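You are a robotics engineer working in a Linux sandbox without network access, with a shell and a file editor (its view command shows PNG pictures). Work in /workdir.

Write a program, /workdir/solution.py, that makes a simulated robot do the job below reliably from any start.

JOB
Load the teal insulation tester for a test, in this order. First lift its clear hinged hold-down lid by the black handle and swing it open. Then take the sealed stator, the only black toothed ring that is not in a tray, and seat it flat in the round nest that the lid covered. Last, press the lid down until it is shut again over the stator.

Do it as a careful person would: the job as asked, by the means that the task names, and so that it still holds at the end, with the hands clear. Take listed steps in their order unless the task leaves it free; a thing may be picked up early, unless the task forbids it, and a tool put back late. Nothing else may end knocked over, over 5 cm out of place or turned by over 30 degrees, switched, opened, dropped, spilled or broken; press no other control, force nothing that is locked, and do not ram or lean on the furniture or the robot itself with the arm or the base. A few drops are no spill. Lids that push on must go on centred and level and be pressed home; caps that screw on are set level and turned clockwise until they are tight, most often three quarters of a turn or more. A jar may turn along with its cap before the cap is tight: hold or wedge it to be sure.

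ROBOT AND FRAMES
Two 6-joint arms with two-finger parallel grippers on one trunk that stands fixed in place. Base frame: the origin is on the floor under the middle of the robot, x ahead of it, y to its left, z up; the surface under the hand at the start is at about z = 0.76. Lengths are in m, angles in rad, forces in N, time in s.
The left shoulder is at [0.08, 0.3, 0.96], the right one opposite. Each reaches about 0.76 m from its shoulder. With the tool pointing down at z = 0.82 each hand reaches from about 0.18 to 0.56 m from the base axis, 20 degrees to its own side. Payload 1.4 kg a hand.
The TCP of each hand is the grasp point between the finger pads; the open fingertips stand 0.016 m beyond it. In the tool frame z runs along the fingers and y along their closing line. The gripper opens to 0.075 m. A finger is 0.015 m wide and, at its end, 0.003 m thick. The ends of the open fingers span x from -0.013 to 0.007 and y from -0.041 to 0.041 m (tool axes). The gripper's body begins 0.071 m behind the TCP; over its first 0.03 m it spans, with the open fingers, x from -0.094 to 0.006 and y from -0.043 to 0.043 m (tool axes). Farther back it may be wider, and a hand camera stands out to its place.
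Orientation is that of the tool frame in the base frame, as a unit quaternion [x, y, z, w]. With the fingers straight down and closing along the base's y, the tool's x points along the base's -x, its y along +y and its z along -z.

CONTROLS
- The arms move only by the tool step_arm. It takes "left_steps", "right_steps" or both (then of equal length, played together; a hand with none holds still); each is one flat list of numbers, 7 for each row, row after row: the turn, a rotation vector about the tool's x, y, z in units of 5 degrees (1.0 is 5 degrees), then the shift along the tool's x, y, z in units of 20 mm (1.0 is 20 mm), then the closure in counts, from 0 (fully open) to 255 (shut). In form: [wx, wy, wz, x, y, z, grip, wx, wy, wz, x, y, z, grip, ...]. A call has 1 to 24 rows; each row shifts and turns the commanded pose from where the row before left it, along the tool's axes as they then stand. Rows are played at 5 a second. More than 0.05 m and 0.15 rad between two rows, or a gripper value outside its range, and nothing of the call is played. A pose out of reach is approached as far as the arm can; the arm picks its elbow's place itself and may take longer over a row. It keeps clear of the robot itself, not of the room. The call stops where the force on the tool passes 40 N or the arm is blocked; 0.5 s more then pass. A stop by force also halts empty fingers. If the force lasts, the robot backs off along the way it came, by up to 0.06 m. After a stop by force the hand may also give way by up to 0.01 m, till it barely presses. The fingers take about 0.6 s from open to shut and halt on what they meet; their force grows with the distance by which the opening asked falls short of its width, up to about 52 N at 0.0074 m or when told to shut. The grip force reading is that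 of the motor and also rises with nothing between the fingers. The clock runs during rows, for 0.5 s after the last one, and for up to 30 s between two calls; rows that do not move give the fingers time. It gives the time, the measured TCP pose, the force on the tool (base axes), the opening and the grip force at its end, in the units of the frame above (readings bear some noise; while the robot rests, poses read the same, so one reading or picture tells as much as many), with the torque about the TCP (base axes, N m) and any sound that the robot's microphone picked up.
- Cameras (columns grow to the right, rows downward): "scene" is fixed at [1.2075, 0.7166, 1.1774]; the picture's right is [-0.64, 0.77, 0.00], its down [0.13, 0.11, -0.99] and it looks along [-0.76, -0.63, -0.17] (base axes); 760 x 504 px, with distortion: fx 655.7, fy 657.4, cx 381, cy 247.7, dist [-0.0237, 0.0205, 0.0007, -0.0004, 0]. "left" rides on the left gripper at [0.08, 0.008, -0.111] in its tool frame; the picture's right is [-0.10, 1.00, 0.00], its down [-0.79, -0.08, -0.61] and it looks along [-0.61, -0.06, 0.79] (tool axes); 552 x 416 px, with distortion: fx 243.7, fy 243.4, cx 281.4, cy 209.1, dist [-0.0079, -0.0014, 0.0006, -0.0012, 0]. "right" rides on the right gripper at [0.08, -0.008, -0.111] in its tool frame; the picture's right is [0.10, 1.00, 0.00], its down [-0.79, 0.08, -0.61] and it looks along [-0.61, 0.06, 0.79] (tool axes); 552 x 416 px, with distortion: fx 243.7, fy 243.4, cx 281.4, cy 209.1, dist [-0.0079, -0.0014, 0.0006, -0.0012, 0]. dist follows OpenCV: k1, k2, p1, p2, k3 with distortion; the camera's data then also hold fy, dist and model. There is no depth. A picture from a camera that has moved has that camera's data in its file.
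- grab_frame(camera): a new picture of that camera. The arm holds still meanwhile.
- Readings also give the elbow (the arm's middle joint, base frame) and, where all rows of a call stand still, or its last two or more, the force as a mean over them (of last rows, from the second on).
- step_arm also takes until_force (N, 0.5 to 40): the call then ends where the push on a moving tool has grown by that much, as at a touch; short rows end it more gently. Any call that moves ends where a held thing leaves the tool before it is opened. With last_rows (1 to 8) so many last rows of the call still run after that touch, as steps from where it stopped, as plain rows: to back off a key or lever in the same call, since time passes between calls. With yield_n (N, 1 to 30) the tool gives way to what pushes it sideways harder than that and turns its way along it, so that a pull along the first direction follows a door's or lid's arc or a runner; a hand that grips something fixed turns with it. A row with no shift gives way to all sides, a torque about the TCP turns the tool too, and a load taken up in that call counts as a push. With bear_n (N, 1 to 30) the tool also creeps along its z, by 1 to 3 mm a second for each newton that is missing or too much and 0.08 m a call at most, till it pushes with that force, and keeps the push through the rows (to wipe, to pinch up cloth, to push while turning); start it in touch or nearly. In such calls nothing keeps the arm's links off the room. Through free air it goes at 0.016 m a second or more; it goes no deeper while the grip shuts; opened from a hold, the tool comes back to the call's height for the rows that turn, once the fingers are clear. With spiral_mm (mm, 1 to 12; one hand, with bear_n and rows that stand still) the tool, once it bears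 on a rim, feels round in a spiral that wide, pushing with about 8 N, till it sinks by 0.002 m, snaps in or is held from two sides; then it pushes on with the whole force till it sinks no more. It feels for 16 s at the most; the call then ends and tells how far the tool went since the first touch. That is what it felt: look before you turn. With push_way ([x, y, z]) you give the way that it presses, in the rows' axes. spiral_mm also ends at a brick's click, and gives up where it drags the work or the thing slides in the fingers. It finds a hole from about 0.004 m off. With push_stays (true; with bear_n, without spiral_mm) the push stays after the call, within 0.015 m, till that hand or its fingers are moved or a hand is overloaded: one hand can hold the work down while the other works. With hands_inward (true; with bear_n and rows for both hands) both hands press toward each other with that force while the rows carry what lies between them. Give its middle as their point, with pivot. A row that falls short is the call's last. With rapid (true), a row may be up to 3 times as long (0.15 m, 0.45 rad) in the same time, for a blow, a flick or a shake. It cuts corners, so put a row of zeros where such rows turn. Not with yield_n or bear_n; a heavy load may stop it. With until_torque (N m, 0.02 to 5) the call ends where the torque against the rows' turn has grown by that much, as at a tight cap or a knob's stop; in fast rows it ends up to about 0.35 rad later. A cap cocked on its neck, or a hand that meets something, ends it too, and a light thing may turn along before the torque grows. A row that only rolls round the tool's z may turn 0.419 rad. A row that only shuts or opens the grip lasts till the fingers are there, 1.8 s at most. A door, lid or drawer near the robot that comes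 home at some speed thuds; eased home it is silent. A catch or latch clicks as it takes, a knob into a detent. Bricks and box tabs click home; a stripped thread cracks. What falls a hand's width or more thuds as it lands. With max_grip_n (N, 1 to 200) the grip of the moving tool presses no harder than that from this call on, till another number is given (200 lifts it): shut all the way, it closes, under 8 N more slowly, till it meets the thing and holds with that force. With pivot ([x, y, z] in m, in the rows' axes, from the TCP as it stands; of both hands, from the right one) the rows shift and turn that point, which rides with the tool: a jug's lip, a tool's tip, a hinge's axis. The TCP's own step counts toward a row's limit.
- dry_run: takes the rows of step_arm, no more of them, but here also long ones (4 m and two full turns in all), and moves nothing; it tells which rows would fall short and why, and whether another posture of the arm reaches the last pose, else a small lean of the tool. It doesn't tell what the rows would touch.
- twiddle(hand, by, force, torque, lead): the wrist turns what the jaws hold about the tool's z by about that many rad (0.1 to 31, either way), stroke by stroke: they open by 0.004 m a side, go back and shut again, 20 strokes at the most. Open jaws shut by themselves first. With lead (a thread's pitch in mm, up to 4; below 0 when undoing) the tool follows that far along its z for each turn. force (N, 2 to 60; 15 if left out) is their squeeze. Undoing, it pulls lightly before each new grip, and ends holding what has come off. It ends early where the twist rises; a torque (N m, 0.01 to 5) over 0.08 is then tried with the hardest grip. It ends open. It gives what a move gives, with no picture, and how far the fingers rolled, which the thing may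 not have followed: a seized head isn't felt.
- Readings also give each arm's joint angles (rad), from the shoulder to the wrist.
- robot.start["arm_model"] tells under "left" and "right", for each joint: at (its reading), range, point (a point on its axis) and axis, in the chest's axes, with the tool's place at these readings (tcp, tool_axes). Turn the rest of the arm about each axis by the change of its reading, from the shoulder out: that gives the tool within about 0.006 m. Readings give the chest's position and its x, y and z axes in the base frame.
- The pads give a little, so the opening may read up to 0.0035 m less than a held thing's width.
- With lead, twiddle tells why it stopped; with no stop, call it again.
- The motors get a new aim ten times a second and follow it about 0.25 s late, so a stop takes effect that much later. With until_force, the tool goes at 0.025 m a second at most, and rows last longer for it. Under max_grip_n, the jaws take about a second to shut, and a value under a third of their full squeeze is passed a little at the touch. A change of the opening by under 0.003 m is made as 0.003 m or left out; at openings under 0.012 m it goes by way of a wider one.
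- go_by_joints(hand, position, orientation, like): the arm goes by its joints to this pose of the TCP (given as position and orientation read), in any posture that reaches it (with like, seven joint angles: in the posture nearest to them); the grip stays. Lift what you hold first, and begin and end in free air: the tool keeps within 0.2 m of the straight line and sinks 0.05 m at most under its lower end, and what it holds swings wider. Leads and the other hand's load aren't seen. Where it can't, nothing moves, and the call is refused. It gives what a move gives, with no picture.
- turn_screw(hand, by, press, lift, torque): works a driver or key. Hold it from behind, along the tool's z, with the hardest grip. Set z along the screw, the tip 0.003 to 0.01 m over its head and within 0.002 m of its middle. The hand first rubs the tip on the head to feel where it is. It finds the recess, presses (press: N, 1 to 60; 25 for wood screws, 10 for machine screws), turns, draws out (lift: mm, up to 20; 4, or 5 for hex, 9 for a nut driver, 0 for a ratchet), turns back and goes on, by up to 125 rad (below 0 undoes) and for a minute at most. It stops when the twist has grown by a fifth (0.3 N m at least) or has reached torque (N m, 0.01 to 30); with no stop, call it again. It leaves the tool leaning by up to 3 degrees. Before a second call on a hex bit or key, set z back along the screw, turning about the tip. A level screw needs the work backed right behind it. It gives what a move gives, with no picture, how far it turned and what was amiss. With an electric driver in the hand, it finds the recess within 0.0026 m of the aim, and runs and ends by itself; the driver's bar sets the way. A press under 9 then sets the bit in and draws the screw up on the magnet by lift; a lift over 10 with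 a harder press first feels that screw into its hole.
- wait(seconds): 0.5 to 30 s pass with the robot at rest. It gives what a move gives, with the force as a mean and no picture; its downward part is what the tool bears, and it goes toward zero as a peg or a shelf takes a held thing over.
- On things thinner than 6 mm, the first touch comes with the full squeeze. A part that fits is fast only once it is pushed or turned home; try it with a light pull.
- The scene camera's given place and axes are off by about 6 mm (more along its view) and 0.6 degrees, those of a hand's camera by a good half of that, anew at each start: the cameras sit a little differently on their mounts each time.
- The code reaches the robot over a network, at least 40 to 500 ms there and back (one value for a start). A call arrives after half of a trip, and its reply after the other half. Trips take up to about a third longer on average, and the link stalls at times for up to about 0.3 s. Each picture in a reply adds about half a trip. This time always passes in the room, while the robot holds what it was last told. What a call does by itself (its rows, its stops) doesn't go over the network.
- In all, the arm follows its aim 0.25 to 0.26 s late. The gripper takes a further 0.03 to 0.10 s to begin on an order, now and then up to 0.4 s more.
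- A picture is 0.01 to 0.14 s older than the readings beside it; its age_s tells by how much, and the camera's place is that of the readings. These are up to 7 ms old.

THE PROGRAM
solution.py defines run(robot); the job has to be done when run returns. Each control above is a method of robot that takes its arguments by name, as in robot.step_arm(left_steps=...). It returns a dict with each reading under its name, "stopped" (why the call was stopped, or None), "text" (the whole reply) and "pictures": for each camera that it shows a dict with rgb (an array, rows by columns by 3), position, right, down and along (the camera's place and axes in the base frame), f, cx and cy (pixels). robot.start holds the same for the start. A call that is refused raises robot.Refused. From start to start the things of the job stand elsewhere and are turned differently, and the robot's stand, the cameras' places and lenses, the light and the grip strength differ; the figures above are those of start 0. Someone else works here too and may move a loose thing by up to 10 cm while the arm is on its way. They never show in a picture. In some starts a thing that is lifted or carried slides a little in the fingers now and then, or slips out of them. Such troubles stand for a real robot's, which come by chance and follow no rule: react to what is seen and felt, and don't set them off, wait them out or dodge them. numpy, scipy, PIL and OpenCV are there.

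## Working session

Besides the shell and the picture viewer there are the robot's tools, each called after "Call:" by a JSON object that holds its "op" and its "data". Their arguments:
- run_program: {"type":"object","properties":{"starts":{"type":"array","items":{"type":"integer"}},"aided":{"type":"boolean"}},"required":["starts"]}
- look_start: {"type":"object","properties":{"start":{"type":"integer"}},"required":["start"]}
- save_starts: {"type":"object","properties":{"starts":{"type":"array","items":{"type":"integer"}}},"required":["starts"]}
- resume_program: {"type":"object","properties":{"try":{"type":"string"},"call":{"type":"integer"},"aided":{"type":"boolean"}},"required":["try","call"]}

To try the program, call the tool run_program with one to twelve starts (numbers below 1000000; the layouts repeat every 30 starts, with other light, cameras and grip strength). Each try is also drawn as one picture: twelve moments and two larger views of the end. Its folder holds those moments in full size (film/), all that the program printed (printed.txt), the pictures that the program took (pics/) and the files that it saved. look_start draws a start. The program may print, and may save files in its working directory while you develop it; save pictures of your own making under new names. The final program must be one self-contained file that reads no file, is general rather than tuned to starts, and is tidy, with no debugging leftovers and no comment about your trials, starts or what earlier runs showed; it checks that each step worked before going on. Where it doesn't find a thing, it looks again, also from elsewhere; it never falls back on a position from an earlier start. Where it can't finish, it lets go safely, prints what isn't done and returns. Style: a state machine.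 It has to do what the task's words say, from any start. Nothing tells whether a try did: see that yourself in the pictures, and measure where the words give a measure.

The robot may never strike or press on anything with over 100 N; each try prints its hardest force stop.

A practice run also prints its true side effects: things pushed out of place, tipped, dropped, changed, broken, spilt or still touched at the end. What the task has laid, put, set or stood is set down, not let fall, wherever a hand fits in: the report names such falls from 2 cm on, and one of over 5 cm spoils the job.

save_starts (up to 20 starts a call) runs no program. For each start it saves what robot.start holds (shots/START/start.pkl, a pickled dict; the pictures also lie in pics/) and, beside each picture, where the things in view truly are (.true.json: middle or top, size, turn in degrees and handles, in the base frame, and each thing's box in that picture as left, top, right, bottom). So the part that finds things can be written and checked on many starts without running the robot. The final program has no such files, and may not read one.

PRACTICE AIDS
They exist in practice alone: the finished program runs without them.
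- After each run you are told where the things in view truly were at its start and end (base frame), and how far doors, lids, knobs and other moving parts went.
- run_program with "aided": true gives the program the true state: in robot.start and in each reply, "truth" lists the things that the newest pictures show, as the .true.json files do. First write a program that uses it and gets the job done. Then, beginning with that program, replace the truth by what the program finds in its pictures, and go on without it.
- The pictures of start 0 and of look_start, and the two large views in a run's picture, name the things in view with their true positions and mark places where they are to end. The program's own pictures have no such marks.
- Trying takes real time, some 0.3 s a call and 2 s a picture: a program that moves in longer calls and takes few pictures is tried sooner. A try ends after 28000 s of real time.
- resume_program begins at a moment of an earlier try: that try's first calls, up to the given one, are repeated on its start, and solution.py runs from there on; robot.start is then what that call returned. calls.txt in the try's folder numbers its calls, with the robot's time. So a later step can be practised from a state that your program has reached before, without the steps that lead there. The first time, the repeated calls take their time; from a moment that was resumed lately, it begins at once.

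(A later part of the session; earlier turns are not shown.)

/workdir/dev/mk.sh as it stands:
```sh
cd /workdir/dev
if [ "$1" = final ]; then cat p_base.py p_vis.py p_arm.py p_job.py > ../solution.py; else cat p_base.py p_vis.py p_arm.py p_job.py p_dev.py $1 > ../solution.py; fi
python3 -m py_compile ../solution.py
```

```bash
cd /workdir/dev; cat p_vis.py; cat p_dev.py
```

```text
# ---------------------------------------------------------------- edge models

# Points on the outline of a patch of the named colour or, without one, of any darker patch.
Edges = namedtuple("Edges", "points normals tangents colour")
Fit = namedtuple("Fit", "pose matched share")


def joined(pieces, colour=None):
    """Edges from pieces of (points, normals, tangents, whether they are seen)."""
    parts = []
    for points, normals, tangents, seen in pieces:
        seen = np.broadcast_to(seen, len(points))
        parts.append([np.broadcast_to(a, points.shape)[seen] for a in (points, normals, tangents)])
    return Edges(*(np.vstack(a) for a in zip(*parts)), colour)


def spokes(degrees):
    """Level unit vectors at these angles, and the tangents that go with them."""
    angles = np.radians(np.atleast_1d(degrees))
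    radial = np.c_[np.cos(angles), np.sin(angles), 0 * angles]
    return radial, np.cross(Z, radial)


def circle(centre, radius, count):
    radial, tangent = spokes(np.arange(count) * 360 / count)
    return centre + radius * radial, radial, tangent, True


def box_outline(box, eye):
    """The silhouette of a box with rounded edges."""
    low, high = np.array(box)
    for k, count in enumerate((30, 34, 6)):
        i, j, axis = (k + 1) % 3, (k + 2) % 3, np.eye(3)[k]
        for side_i, side_j in ((-1, -1), (-1, 1), (1, -1), (1, 1)):
            core = np.zeros(3)
            core[[i, j]] = ((low + high) / 2)[[i, j]] + ((high - low) / 2 - EDGE_RADIUS)[[i, j]] * (side_i, side_j)
            normal = unit(np.cross(axis, eye - core))
            normal *= np.sign(normal[i] * side_i)
            if normal[j] * side_j > 0:
                along = np.linspace(low[k] + 0.008, high[k] - 0.008, count)
                yield core + EDGE_RADIUS * normal + along[:, None] * axis, normal, axis


def tester_edges(eye):
    button = circle(BUTTON, BUTTON_RADIUS, 20)
    button[0][button[1] @ (eye - BUTTON) > 0, 2] = DECK
    case = [(p, n, t, p[:, 0] < HOUSING[0][0] - EDGE_RADIUS) for p, n, t in box_outline(CASE, eye)]
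    housing = [(p, n, t, p[:, 2] > DECK + 0.01) for p, n, t in box_outline(HOUSING, eye)]
    (x, right, low), (_, left, high) = DISPLAY
    display = [(np.linspace((x, right + 0.004, z), (x, left - 0.012, z), 14), n, Y, True) for z, n in ((low, -Z), (high, Z))]
    display.append((np.linspace((x, right, low + 0.004), (x, right, high - 0.004), 8), -Y, Z, True))
    return [joined([circle(SEAT * Z, NEST_RADIUS, 60)], "tan"), joined([button], "green"),
            joined(case, "teal"), joined(housing, "teal"), joined(display)]


def stator_edges(eye):
    """The outline of the pole shoes, the rim of the bore and the shoes' steel faces."""

    def on_shoes(radius, angles, heights):
        teeth, angles, heights = np.meshgrid(np.arange(0, 360, TOOTH_PITCH), angles, heights)
        radial, tangent = spokes((teeth + angles).ravel())
        points = radius * radial + heights.reshape(-1, 1) * Z
        sight = unit(eye - points)
        return points, radial, tangent, (sight * radial).sum(1), (sight * tangent).sum(1)

    p, r, t, facing, _ = on_shoes(SHOE_OUTER, np.linspace(-11, 11, 6), STATOR_HEIGHT)
    shoes = [(p, r + Z, t, facing < -0.05)]
    p, r, t, facing, _ = on_shoes(SHOE_OUTER, np.linspace(-11, 11, 6), 0)
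    shoes.append((p, r - Z, t, facing > 0.05))
    steel = []
    for side, height in ((-1, STEEL_LOW), (1, STEEL_HIGH)):
        p, r, t, facing, flank = on_shoes(SHOE_OUTER, side * SHOE_ANGLE, np.linspace(0.004, 0.022, 5))
        clear = (facing < 0) & (p[:, 2] > 0.016) | (abs(facing) < 0.3)
        shoes.append((p, r + side * t, Z, clear & (facing * side * flank < 0)))
        p, r, t, facing, flank = on_shoes(SHOE_INNER, side * SHOE_ANGLE, (0.0175, 0.022))
        shoes.append((p, side * t - r, Z, (facing < 0) & (side * flank < 0)))
        p, r, t, facing, _ = on_shoes(STEEL_RADIUS, side * STEEL_ANGLE, np.linspace(0.009, 0.017, 4))
        steel.append((p, -side * t, Z, facing > 0.35))
        p, r, t, facing, _ = on_shoes(STEEL_RADIUS, np.linspace(-8, 8, 5), height)
        steel.append((p, -side * Z, t, facing > 0.35))
    return [joined(shoes), joined([circle(BORE_TOP * Z, BORE_RADIUS, 32)]), joined(steel)]


def finger_edges(eye):
    """The outline of the fully open fingers in the tool frame."""
    z, x = np.arange(0.013, -0.035, -0.003), np.arange(-0.004, -0.04, -0.003)
    thickness = np.interp(z, (-0.035, -0.02, -0.006, 0.004, 0.013), (0.0174, 0.0108, 0.0063, 0.0049, 0.0032))
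    knots = (-0.04, -0.01, -0.004)
    lines = ((np.c_[0 * z + 0.005, thickness, z], Y),
             (np.c_[x, np.interp(x, knots, (5e-4, -2e-4, 4e-4)), np.interp(x, knots, (-0.03, 0.01, 0.016))], -Y),
             (np.array([[0.0043, 0.0012, 0.016], [0.0043, 0.002, 0.016]]), X + Z))
    pieces = []
    for mirror in ((1, 1, 1), (1, -1, 1)):
        for line, normal in lines:
            points = (line + FULL_OPENING / 2 * Y) * mirror
            pieces.append((points, normal * mirror, unit(np.gradient(points, axis=0)), True))
    return [joined(pieces, "dark")]


def finger_blocks(opening):
    """Convex blocks in the tool frame that cover the fingers and the gripper's body."""
    a = opening / 2
    tip = [(0.005, a, 0.016), (0.005, a + 0.003, 0.016), (-0.004, a, 0.016), (-0.01, a, 0.01)]
    waist = [(0.005, a, -0.006), (0.005, a + 0.0064, -0.006), (-0.022, a, -0.006)]
    root = [(0.005, a + 0.022, -0.043), (0.005, a + 0.027, -0.058), (-0.06, a, -0.058)]
    body = [(0.005, a + 0.03, -0.054), (0.005, 0, -0.054), (0.005, 0, -0.11), (0.005, 0.06, -0.11)]
    return [np.array(block) * (1, side, 1) for block in (tip + waist, waist + root, body) for side in (1, -1)]


# ---------------------------------------------------------------- pictures

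def sample(image, pixels):
    flat = np.asarray(pixels, np.float32).reshape(-1, 1, 2)
    image = np.asarray(image, np.float32)
    values = [cv2.remap(image, flat[i:i + 30000], None, cv2.INTER_LINEAR) for i in range(0, len(flat), 30000)]
    return np.concatenate(values or [image[:0]]).reshape(pixels.shape[:-1] + image.shape[2:])


class View:
    """A picture of a hand camera. Its colours are taken relative to the grey of the gripper."""

    def __init__(self, picture, tool, mount, opening):
        self.picture, self.camera = picture, tool @ mount
        image = picture["rgb"].astype(np.float32) + 2
        rows, columns = image.shape[:2]
        grey = image[int(rows * 0.89):int(rows * 0.985), int(columns * 0.4):int(columns * 0.62)].mean((0, 1))
        image *= grey[1] / grey
        self.image = cv2.GaussianBlur(image, (0, 0), 0.7)
        self.shade = np.log(self.image.mean(2) / grey[1])
        soft = cv2.GaussianBlur(image, (0, 0), 1.3)
        red, blue = np.log(soft[..., 0] / soft[..., 1]), np.log(soft[..., 2] / soft[..., 1])
        light = soft.mean(2) / grey[1]
        self.colours = dict(dark=light < 1.7,
                            teal=(red < -0.06) & (blue - red > 0.07) & (blue < 0.3) & (light > 0.6),
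                            tan=(red > 0.04) & (red < 0.3) & (blue - red < -0.13) & (light > 1.0),
                            green=(red < -0.28) & (blue < -0.15) & (light > 0.8),
                            copper=(red > 0.13) & (red < 0.62) & (red + 0.5 * blue > 0.1) & (blue < 0.05))
        # Each of these rises by more than 1 across the outline of its colour, in any light.
        self.borders = dict(dark=np.log(light) / 0.3, teal=(red - blue) / 0.16, tan=(blue - red) / 0.22, green=blue / 0.15)
        self.free = np.ones((rows, columns), np.uint8)
        for block in finger_blocks(opening) if opening is not None else ():
            self.hide(tool.carry(block))

    def hide(self, points):
        """Ignore what lies behind a convex body."""
        hull = cv2.convexHull(np.round(self.project(points)).astype(np.int32))
        cv2.fillConvexPoly(self.free, hull, 0)
        cv2.polylines(self.free, [hull], True, 0, 4)

    def project(self, points):
        picture = self.picture
        local = (np.asarray(points) - self.camera.p) @ self.camera.R
        depth = np.maximum(local[..., 2], 1e-3)
        x, y = np.clip(local[..., 0] / depth, -9, 9), np.clip(local[..., 1] / depth, -9, 9)
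        k1, k2, p1, p2, k3 = picture["dist"]
        r2 = np.minimum(x * x + y * y, 4)
        gain = 1 + r2 * (k1 + r2 * (k2 + r2 * k3))
        return np.stack([picture["cx"] + picture["f"] * (x * gain + 2 * p1 * x * y + p2 * (r2 + 2 * x * x)),
                         picture["cy"] + picture["fy"] * (y * gain + 2 * p2 * x * y + p1 * (r2 + 2 * y * y))], -1)

    def on_level(self, pixel, height):
        """About where a pixel's ray meets a level, or None."""
        picture = self.picture
        ray = self.camera.R @ ((pixel[0] - picture["cx"]) / picture["f"], (pixel[1] - picture["cy"]) / picture["fy"], 1)
        return self.camera.p + ray * (height - self.camera.p[2]) / ray[2] if ray[2] < -0.15 else None

    def has(self, colour, points):
        return sample(self.colours[colour] * self.free, self.project(points))

    def across(self, points, normals, tangents):
        """The pixels of edge points, and the directions in the picture that point outward."""
        pixels = self.project(points)
        outward = unit(self.project(points + 1e-4 * tangents) - pixels)[..., ::-1] * (1, -1)
        return pixels, outward * np.sign(((self.project(points + 1e-4 * normals) - pixels) * outward).sum(-1))[..., None]

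    def contrast(self, pixels, outward, gap):
        """How much darker it is just inside edge points than just outside."""
        pair = np.stack([pixels - gap * outward, pixels + gap * outward])
        inside, outside = sample(self.shade, pair)
        return np.clip(outside - inside, -0.5, 0.5) * (sample(self.free, pair).min(0) > 0.99)

    def trace(self, edges, pose, reach):
        """Search across a model's edges for those of the picture, up to reach pixels away."""
        pixels, outward = self.across(pose.carry(edges.points), edges.normals @ pose.R.T, edges.tangents @ pose.R.T)
        offsets = np.arange(-reach, reach + 0.1, 0.5)
        line = pixels[:, None] + np.arange(-reach - 4, reach + 4.1, 0.5)[:, None] * outward[:, None]

        def at(values, offset):
            return values[:, int(8 + 2 * offset):][:, :len(offsets)]

        free = sample(self.free, line) > 0.99
        if edges.colour:
            colour, border = sample(self.image, line), sample(self.borders[edges.colour], line)
            inside = sample(self.colours[edges.colour], line) > 0.5
            step = ((at(colour, 0.5) - at(colour, -0.5)) * unit(at(colour, 2.5) - at(colour, -2.5))).sum(2)
            valid = (at(inside, -2.5) | at(inside, -4)) & (at(border, 3) - at(border, -3) > 1) & (step > 1)
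            valid &= at(free, -2.5) & at(free, 2.5)
        else:
            grey = sample(self.image.mean(2), line)
            step = at(grey, 0.5) - at(grey, -0.5)
            valid = at(free, -1) & at(free, 1) & (step > 1 + 0.07 * at(grey, 0))
        rows = np.arange(len(pixels))
        best = np.clip((step * valid * np.exp(-0.5 * (offsets / reach) ** 2)).argmax(1), 1, len(offsets) - 2)
        before, peak, after = step[rows, best - 1], step[rows, best], step[rows, best + 1]
        found = valid[rows, best] & (peak >= before) & (peak >= after)
        offset = offsets[best] + 0.25 * (before - after) / np.minimum(before - 2 * peak + after, -1e-6)
        return (pixels + offset[:, None] * outward)[found], outward[found], edges.points[found], at(free, 0)[:, 2 * reach].sum()

    def fit(self, model, guess, pivot, metres, degrees, reaches):
        """Move a model from a guess, good to about so many metres and degrees, onto the picture's edges."""

        def placed(change):
            R = rotation(change[3:])
            return Pose(pivot + change[:3] + R @ (guess.p - pivot), R @ guess.R)

        def misses(change):
            return ((self.project(placed(change).carry(points)) - pixels) * outward).sum(1)

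        change, prior = np.zeros(6), np.diag(np.repeat((metres, np.radians(degrees)), 3) ** -2)
        for reach in reaches:
            pose = placed(change)
            traces = [self.trace(edges, pose, reach) for edges in model(pose.inverse().carry(self.camera.p))]
            pixels, outward, points = (np.vstack([trace[i] for trace in traces]) for i in range(3))
            scale = max(0.7, reach / 4)
            for _ in range(5):
                miss = misses(change)
                J = np.stack([(misses(change + 1e-5 * e) - miss) / 1e-5 for e in np.eye(6)], 1)
                weighted = J.T * 0.5 / (scale ** 2 + miss ** 2)
                change = change - np.linalg.solve(weighted @ J + prior, weighted @ miss + prior @ change)
        parts = np.split(abs(misses(change)) < 1, np.cumsum([len(trace[0]) for trace in traces])[:-1])
        matched = np.array([part.sum() for part in parts])
        return Fit(placed(change), matched, matched.sum() / max(sum(trace[3] for trace in traces), 1))


def camera_mount(picture, side):
    """Where a camera really sits on its gripper, from the open fingers in its picture."""
    axes = turn(Z, side * CAMERA_YAW) @ turn(Y, -CAMERA_PITCH) @ turn(Z, 90)
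    nominal = Pose(np.multiply(CAMERA_PLACE, (1, side, 1)), axes)
    fit = View(picture, Pose(), nominal, None).fit(finger_edges, Pose(), nominal.p, 0.004, 0.23, (16, 16, 8, 4, 3, 3))
    return fit.pose.inverse() @ nominal if fit.share > 0.3 else nominal


def fit_tester(view, guess, pivot, metres=0.008, degrees=3.5):
    fit = view.fit(tester_edges, guess, pivot, metres, degrees, (25, 25, 12, 6, 3, 3))
    return fit.pose if fit.share > 0.4 and fit.matched.sum() > 60 else None


def search_tester(view):
    """The tester's pose, from a green button on a teal deck with a tan nest."""
    deck = np.stack(np.meshgrid(np.linspace(-0.075, 0.06, 6), np.linspace(-0.18, 0.07, 11), DECK), -1).reshape(-1, 3)
    deck = deck[np.hypot(deck[:, 0], deck[:, 1]) > NEST_RADIUS]
    nest = circle(SEAT * Z, 0.036, 16)[0]
    _, _, stats, centres = cv2.connectedComponentsWithStats(view.colours["green"] * view.free)
    guesses = []
    for pixel in centres[1:][stats[1:, cv2.CC_STAT_AREA] > 12]:
        button = view.on_level(pixel, BUTTON[2] - 0.002)
        for yaw in range(-50, 51, 5) if button is not None else ():
            guess = Pose((button - turn(Z, yaw) @ BUTTON) * (1, 1, 0), turn(Z, yaw))
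            guesses.append((view.has("teal", guess.carry(deck)).mean() + 0.3 * view.has("tan", guess.carry(nest)).mean(), guess))
    score, guess = max(guesses, key=lambda g: g[0], default=(0, None))
    if score < 0.35:
        return None
    pose = fit_tester(view, guess, guess.carry(SEAT * Z), 0.03, 5)
    return pose and fit_tester(view, pose, pose.carry(SEAT * Z))


def lid_angle(view):
    """The lid's angle, from its black handle and its copper pad, or None."""
    disc = circle(0 * Z, 0.65 * PAD_RADIUS, 16)[0]
    along_bar, up_posts = np.linspace(-0.022, 0.022, 15), np.tile(np.linspace(0.008, 0.02, 3), 2)
    readings = []
    for angle in np.arange(-4, LID_STOP + 4, 0.5):
        cores = np.vstack([lid_point(angle, *HANDLE, along_bar),
                           lid_point(angle, HANDLE[0], up_posts, np.repeat((-HANDLE_POST, HANDLE_POST), 3))])
        tangents = np.repeat([Y, turn(Y, angle) @ Z], (len(along_bar), len(up_posts)), 0)
        normals = unit(np.cross(tangents, view.camera.p - cores))
        handle = sum(view.contrast(*view.across(cores + HANDLE_RADIUS * n, n, tangents), 1.5).mean() for n in (normals, -normals))
        pad = view.has("copper", lid_point(angle, PAD[0] + disc[:, 0], PAD[1], disc[:, 1])).mean()
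        readings.append((handle + 0.5 * pad, handle, angle))
    score, handle, angle = max(readings)
    return angle if handle > 0.15 and score > 0.55 else None


def fit_stator(view, guesses, degrees, share=0.44):
    """The stator's pose from the best of some guesses, if this share of its edges is seen there."""
    fits = [view.fit(stator_edges, g, g.carry(STATOR_HEIGHT / 2 * Z), 0.004, degrees, (8, 8, 5, 3, 2)) for g in guesses]
    best = max(fits, key=lambda fit: fit.share)
    return best.pose if best.share > share and best.matched.sum() > 45 else None


def locate_stator(view, place, scope, height_scope, share=0.44):
    """The pose of a stator that lies flat about here, at any turn."""
    steps = [np.arange(-s, s + 1e-6, 0.002) for s in (scope, scope, height_scope)]
    places = place + np.stack(np.meshgrid(*steps), -1).reshape(-1, 3)
    guesses = []
    for yaw in range(0, TOOTH_PITCH, 5):
        R = turn(Z, yaw)
        points, normals, tangents = (np.vstack(a) @ R.T for a in list(zip(*stator_edges((view.camera.p - place) @ R)))[:3])
        outward = view.across(place + points, normals, tangents)[1]
        scores = view.contrast(view.project(places[:, None] + points), outward, 2).mean(1)
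        guesses.append((scores.max(), Pose(places[scores.argmax()], R)))
    return fit_stator(view, [guess for _, guess in sorted(guesses, key=lambda g: g[0])[-2:]], 2.5, share)


def on_case(places, margin):
    low, high = np.array(CASE)[:, :2]
    return ((places[..., :2] > low - margin) & (places[..., :2] < high + margin)).all(-1)


def search_stator(view):
    """The stator that lies by itself near the tester, or on its deck."""
    cell = 0.004
    xs, ys = np.arange(-0.48, HOUSING[0][0], cell), np.arange(-0.5, 0.35, cell)
    radii = np.hypot(*np.mgrid[-16:17, -16:17]) * cell
    disc, ring = ((mask / mask.sum()).astype(np.float32) for mask in (radii < 0.036, (radii > 0.05) & (radii < 0.064)))
    patches = []
    for level in (TABLE, DECK):
        places = np.stack(np.meshgrid(xs, ys, level), -1)[:, :, 0]
        pixels = view.project(places + STATOR_HEIGHT / 2 * Z)
        seen = sample(view.free, pixels)
        shade = seen * sample(view.shade + 0.5 * view.colours["teal"], pixels)
        (disc_seen, disc_shade), (ring_seen, ring_shade) = ([cv2.filter2D(a, -1, k) for a in (seen, shade)] for k in (disc, ring))
        contrast = ring_shade / (ring_seen + 1e-6) - disc_shade / (disc_seen + 1e-6)
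        contrast *= (disc_seen > 0.6) & (ring_seen > 0.3) & (on_case(places, 0.02 if level == TABLE else 0.01) == (level == DECK))
        peaks = (contrast == cv2.dilate(contrast, np.ones((15, 15)))) & (contrast > 0.25)
        patches += zip(contrast[peaks], places[peaks])
    found = [locate_stator(view, place, 0.016, 0, 0.56) for _, place in sorted(patches, key=lambda p: -p[0])[:8]]
    found = [pose for pose in found if pose]
    for pose in found:
        if not any(0.05 < np.linalg.norm(other.p - pose.p) < 0.14 for other in found):
            return pose
    return None


# ---- development hooks
import pickle, traceback, sys
np.set_printoptions(precision=4, suppress=True, linewidth=170)
LOG = []; DEV = {}
def mm(v): return (np.asarray(v)*1000).round(1)
def _wrap(cls, name, after):
    f = getattr(cls, name)
    def g(self, *a, **k):
        r = f(self, *a, **k); after(self, r, *a, **k); return r
    setattr(cls, name, g)
def _line(): 
    f=sys._getframe()
    while f and not isinstance(f.f_locals.get('self'), Job): f=f.f_back
    return f'{f.f_code.co_name[:12]}:{f.f_lineno}' if f else ''
def _mv(s, r, goal, keep=0.0, step=0):
    L = s.station.readings
    print(f"{_line():17s}{s.name[0]} t{L['clock']:.0f} k{keep} pos", mm(s.pose.p), 'err', mm(s.pose.p-goal.p), np.degrees(rotation_vector(s.pose.R@goal.R.T)).round(1), 'lead', mm(s.aim.p-s.reading.p), 'w', L[s.name+'_gripper_width'], L[s.name+'_grasp_force'], 'F', np.round(L[s.name+'_contact_force']).astype(int), L.get('sound') or '')
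_wrap(Arm, 'move', _mv)
_wrap(Arm, 'set_opening', lambda s, r, o, **k: print(f'{_line():17s}opening', o, '->', s.opening, s.station.readings[s.name+'_grasp_force'], 'pos', mm(s.pose.p), s.station.readings.get('sound') or ''))
def _look(self):
    r = self.station.robot.grab_frame(camera=self.name)
    T = {t['name']: t for t in r.get('truth') or []}
    V = View(r['pictures'][self.name], self.pose, self.mount, self.opening)
    e = dict(pic=V.picture, truth=T, tool=(self.pose.p, self.pose.R), mount=(self.mount.p, self.mount.R), opening=self.opening, hand=self.name, tag=_line(), frame=(self.station.frame.p, self.station.frame.R), held=self.held and (self.held.p, self.held.R))
    P=r['pictures'][self.name]; P0=self.station.robot.start['pictures'][self.name]
    txt = ''
    if 'tester nest' in T: DEV['nest'] = np.array(T['tester nest']['top'])*[1, 1, 0]
    if 'nest' in DEV:
        DEV.setdefault('nest0', DEV['nest'])
        if abs(DEV['nest']-DEV['nest0']).max() > 0: txt += f" NESTMOVED {mm(DEV['nest']-DEV['nest0'])}"
    if 'tester lid' in T: txt += f" LID {T['tester lid']['now']}"
    st = T.get('sealed stator')
    if st and 'nest' in DEV: txt += f" ST {mm(st['centre']-DEV['nest']-[0,0,0.013])} yaw {st['yaw']%45} tilt {st['tilt']}"
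    print(f'   look#{len(LOG)} {_line()}', txt); LOG.append(e)
    return V
Arm.look = _look
_wrap(Arm, 'sight', lambda s, r, v: print('      sight', r, 'error', mm(s.error.p), np.degrees(rotation_vector(s.error.R)).round(1)))
def _fit(s, r, model, *a):
    if model is not finger_edges: print('      fit', model.__name__[:6], r.matched, round(r.share, 2), mm(r.pose.carry(SEAT*Z) if model is tester_edges else r.pose.p), 'tilt', round(r.pose.tilt, 1), 'yaw', round(bearing(r.pose.R[:, 0]) % (45 if model is stator_edges else 360), 1))
_wrap(View, 'fit', _fit)
_lid = lid_angle
def lid_angle(v, *a):
    r = _lid(v, *a); print('      lid', r); return r
def _traced(name):
    f = getattr(Job, name)
    def g(self):
        print('==', name.upper()); return f(self)
    setattr(Job, name, g)
for _s in State:
    if hasattr(Job, _s.name.lower()): _traced(_s.name.lower())
STD = {'stops so far','stopped','clock','pictures','truth','arm_model','text','chest position','chest axes'}
def main(robot): Job(robot).run()
class Spy:
    def __init__(s, r): s.r = r
    def __getattr__(s, n):
        f = getattr(s.r, n)
        if n not in ('step_arm', 'dry_run'): return f
        def g(**k):
            r = f(**k); e = {k: v for k, v in r.items() if k not in STD and not k.startswith(('left_', 'right_')) and 'joints allow' not in k}
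            if e and 'every row is in reach' not in e: print('   !!', n, str(e)[:260])
            if n == 'dry_run': DEV['dry'] = str(e)
            return r
        return g
def run(robot):
    out = sys.stdout; sys.stdout = open('log.txt', 'w')
    try: main(Spy(robot))
    except Exception: traceback.print_exc(file=sys.stdout)
    sys.stdout.close(); sys.stdout = out
    print(open('log.txt').read().splitlines()[-1])
    pickle.dump(LOG, open('log.pkl', 'wb'))
```

```bash
cd /workdir/dev; sh mk.sh; wc -l ../solution.py
```

```text
1130 ../solution.py
```

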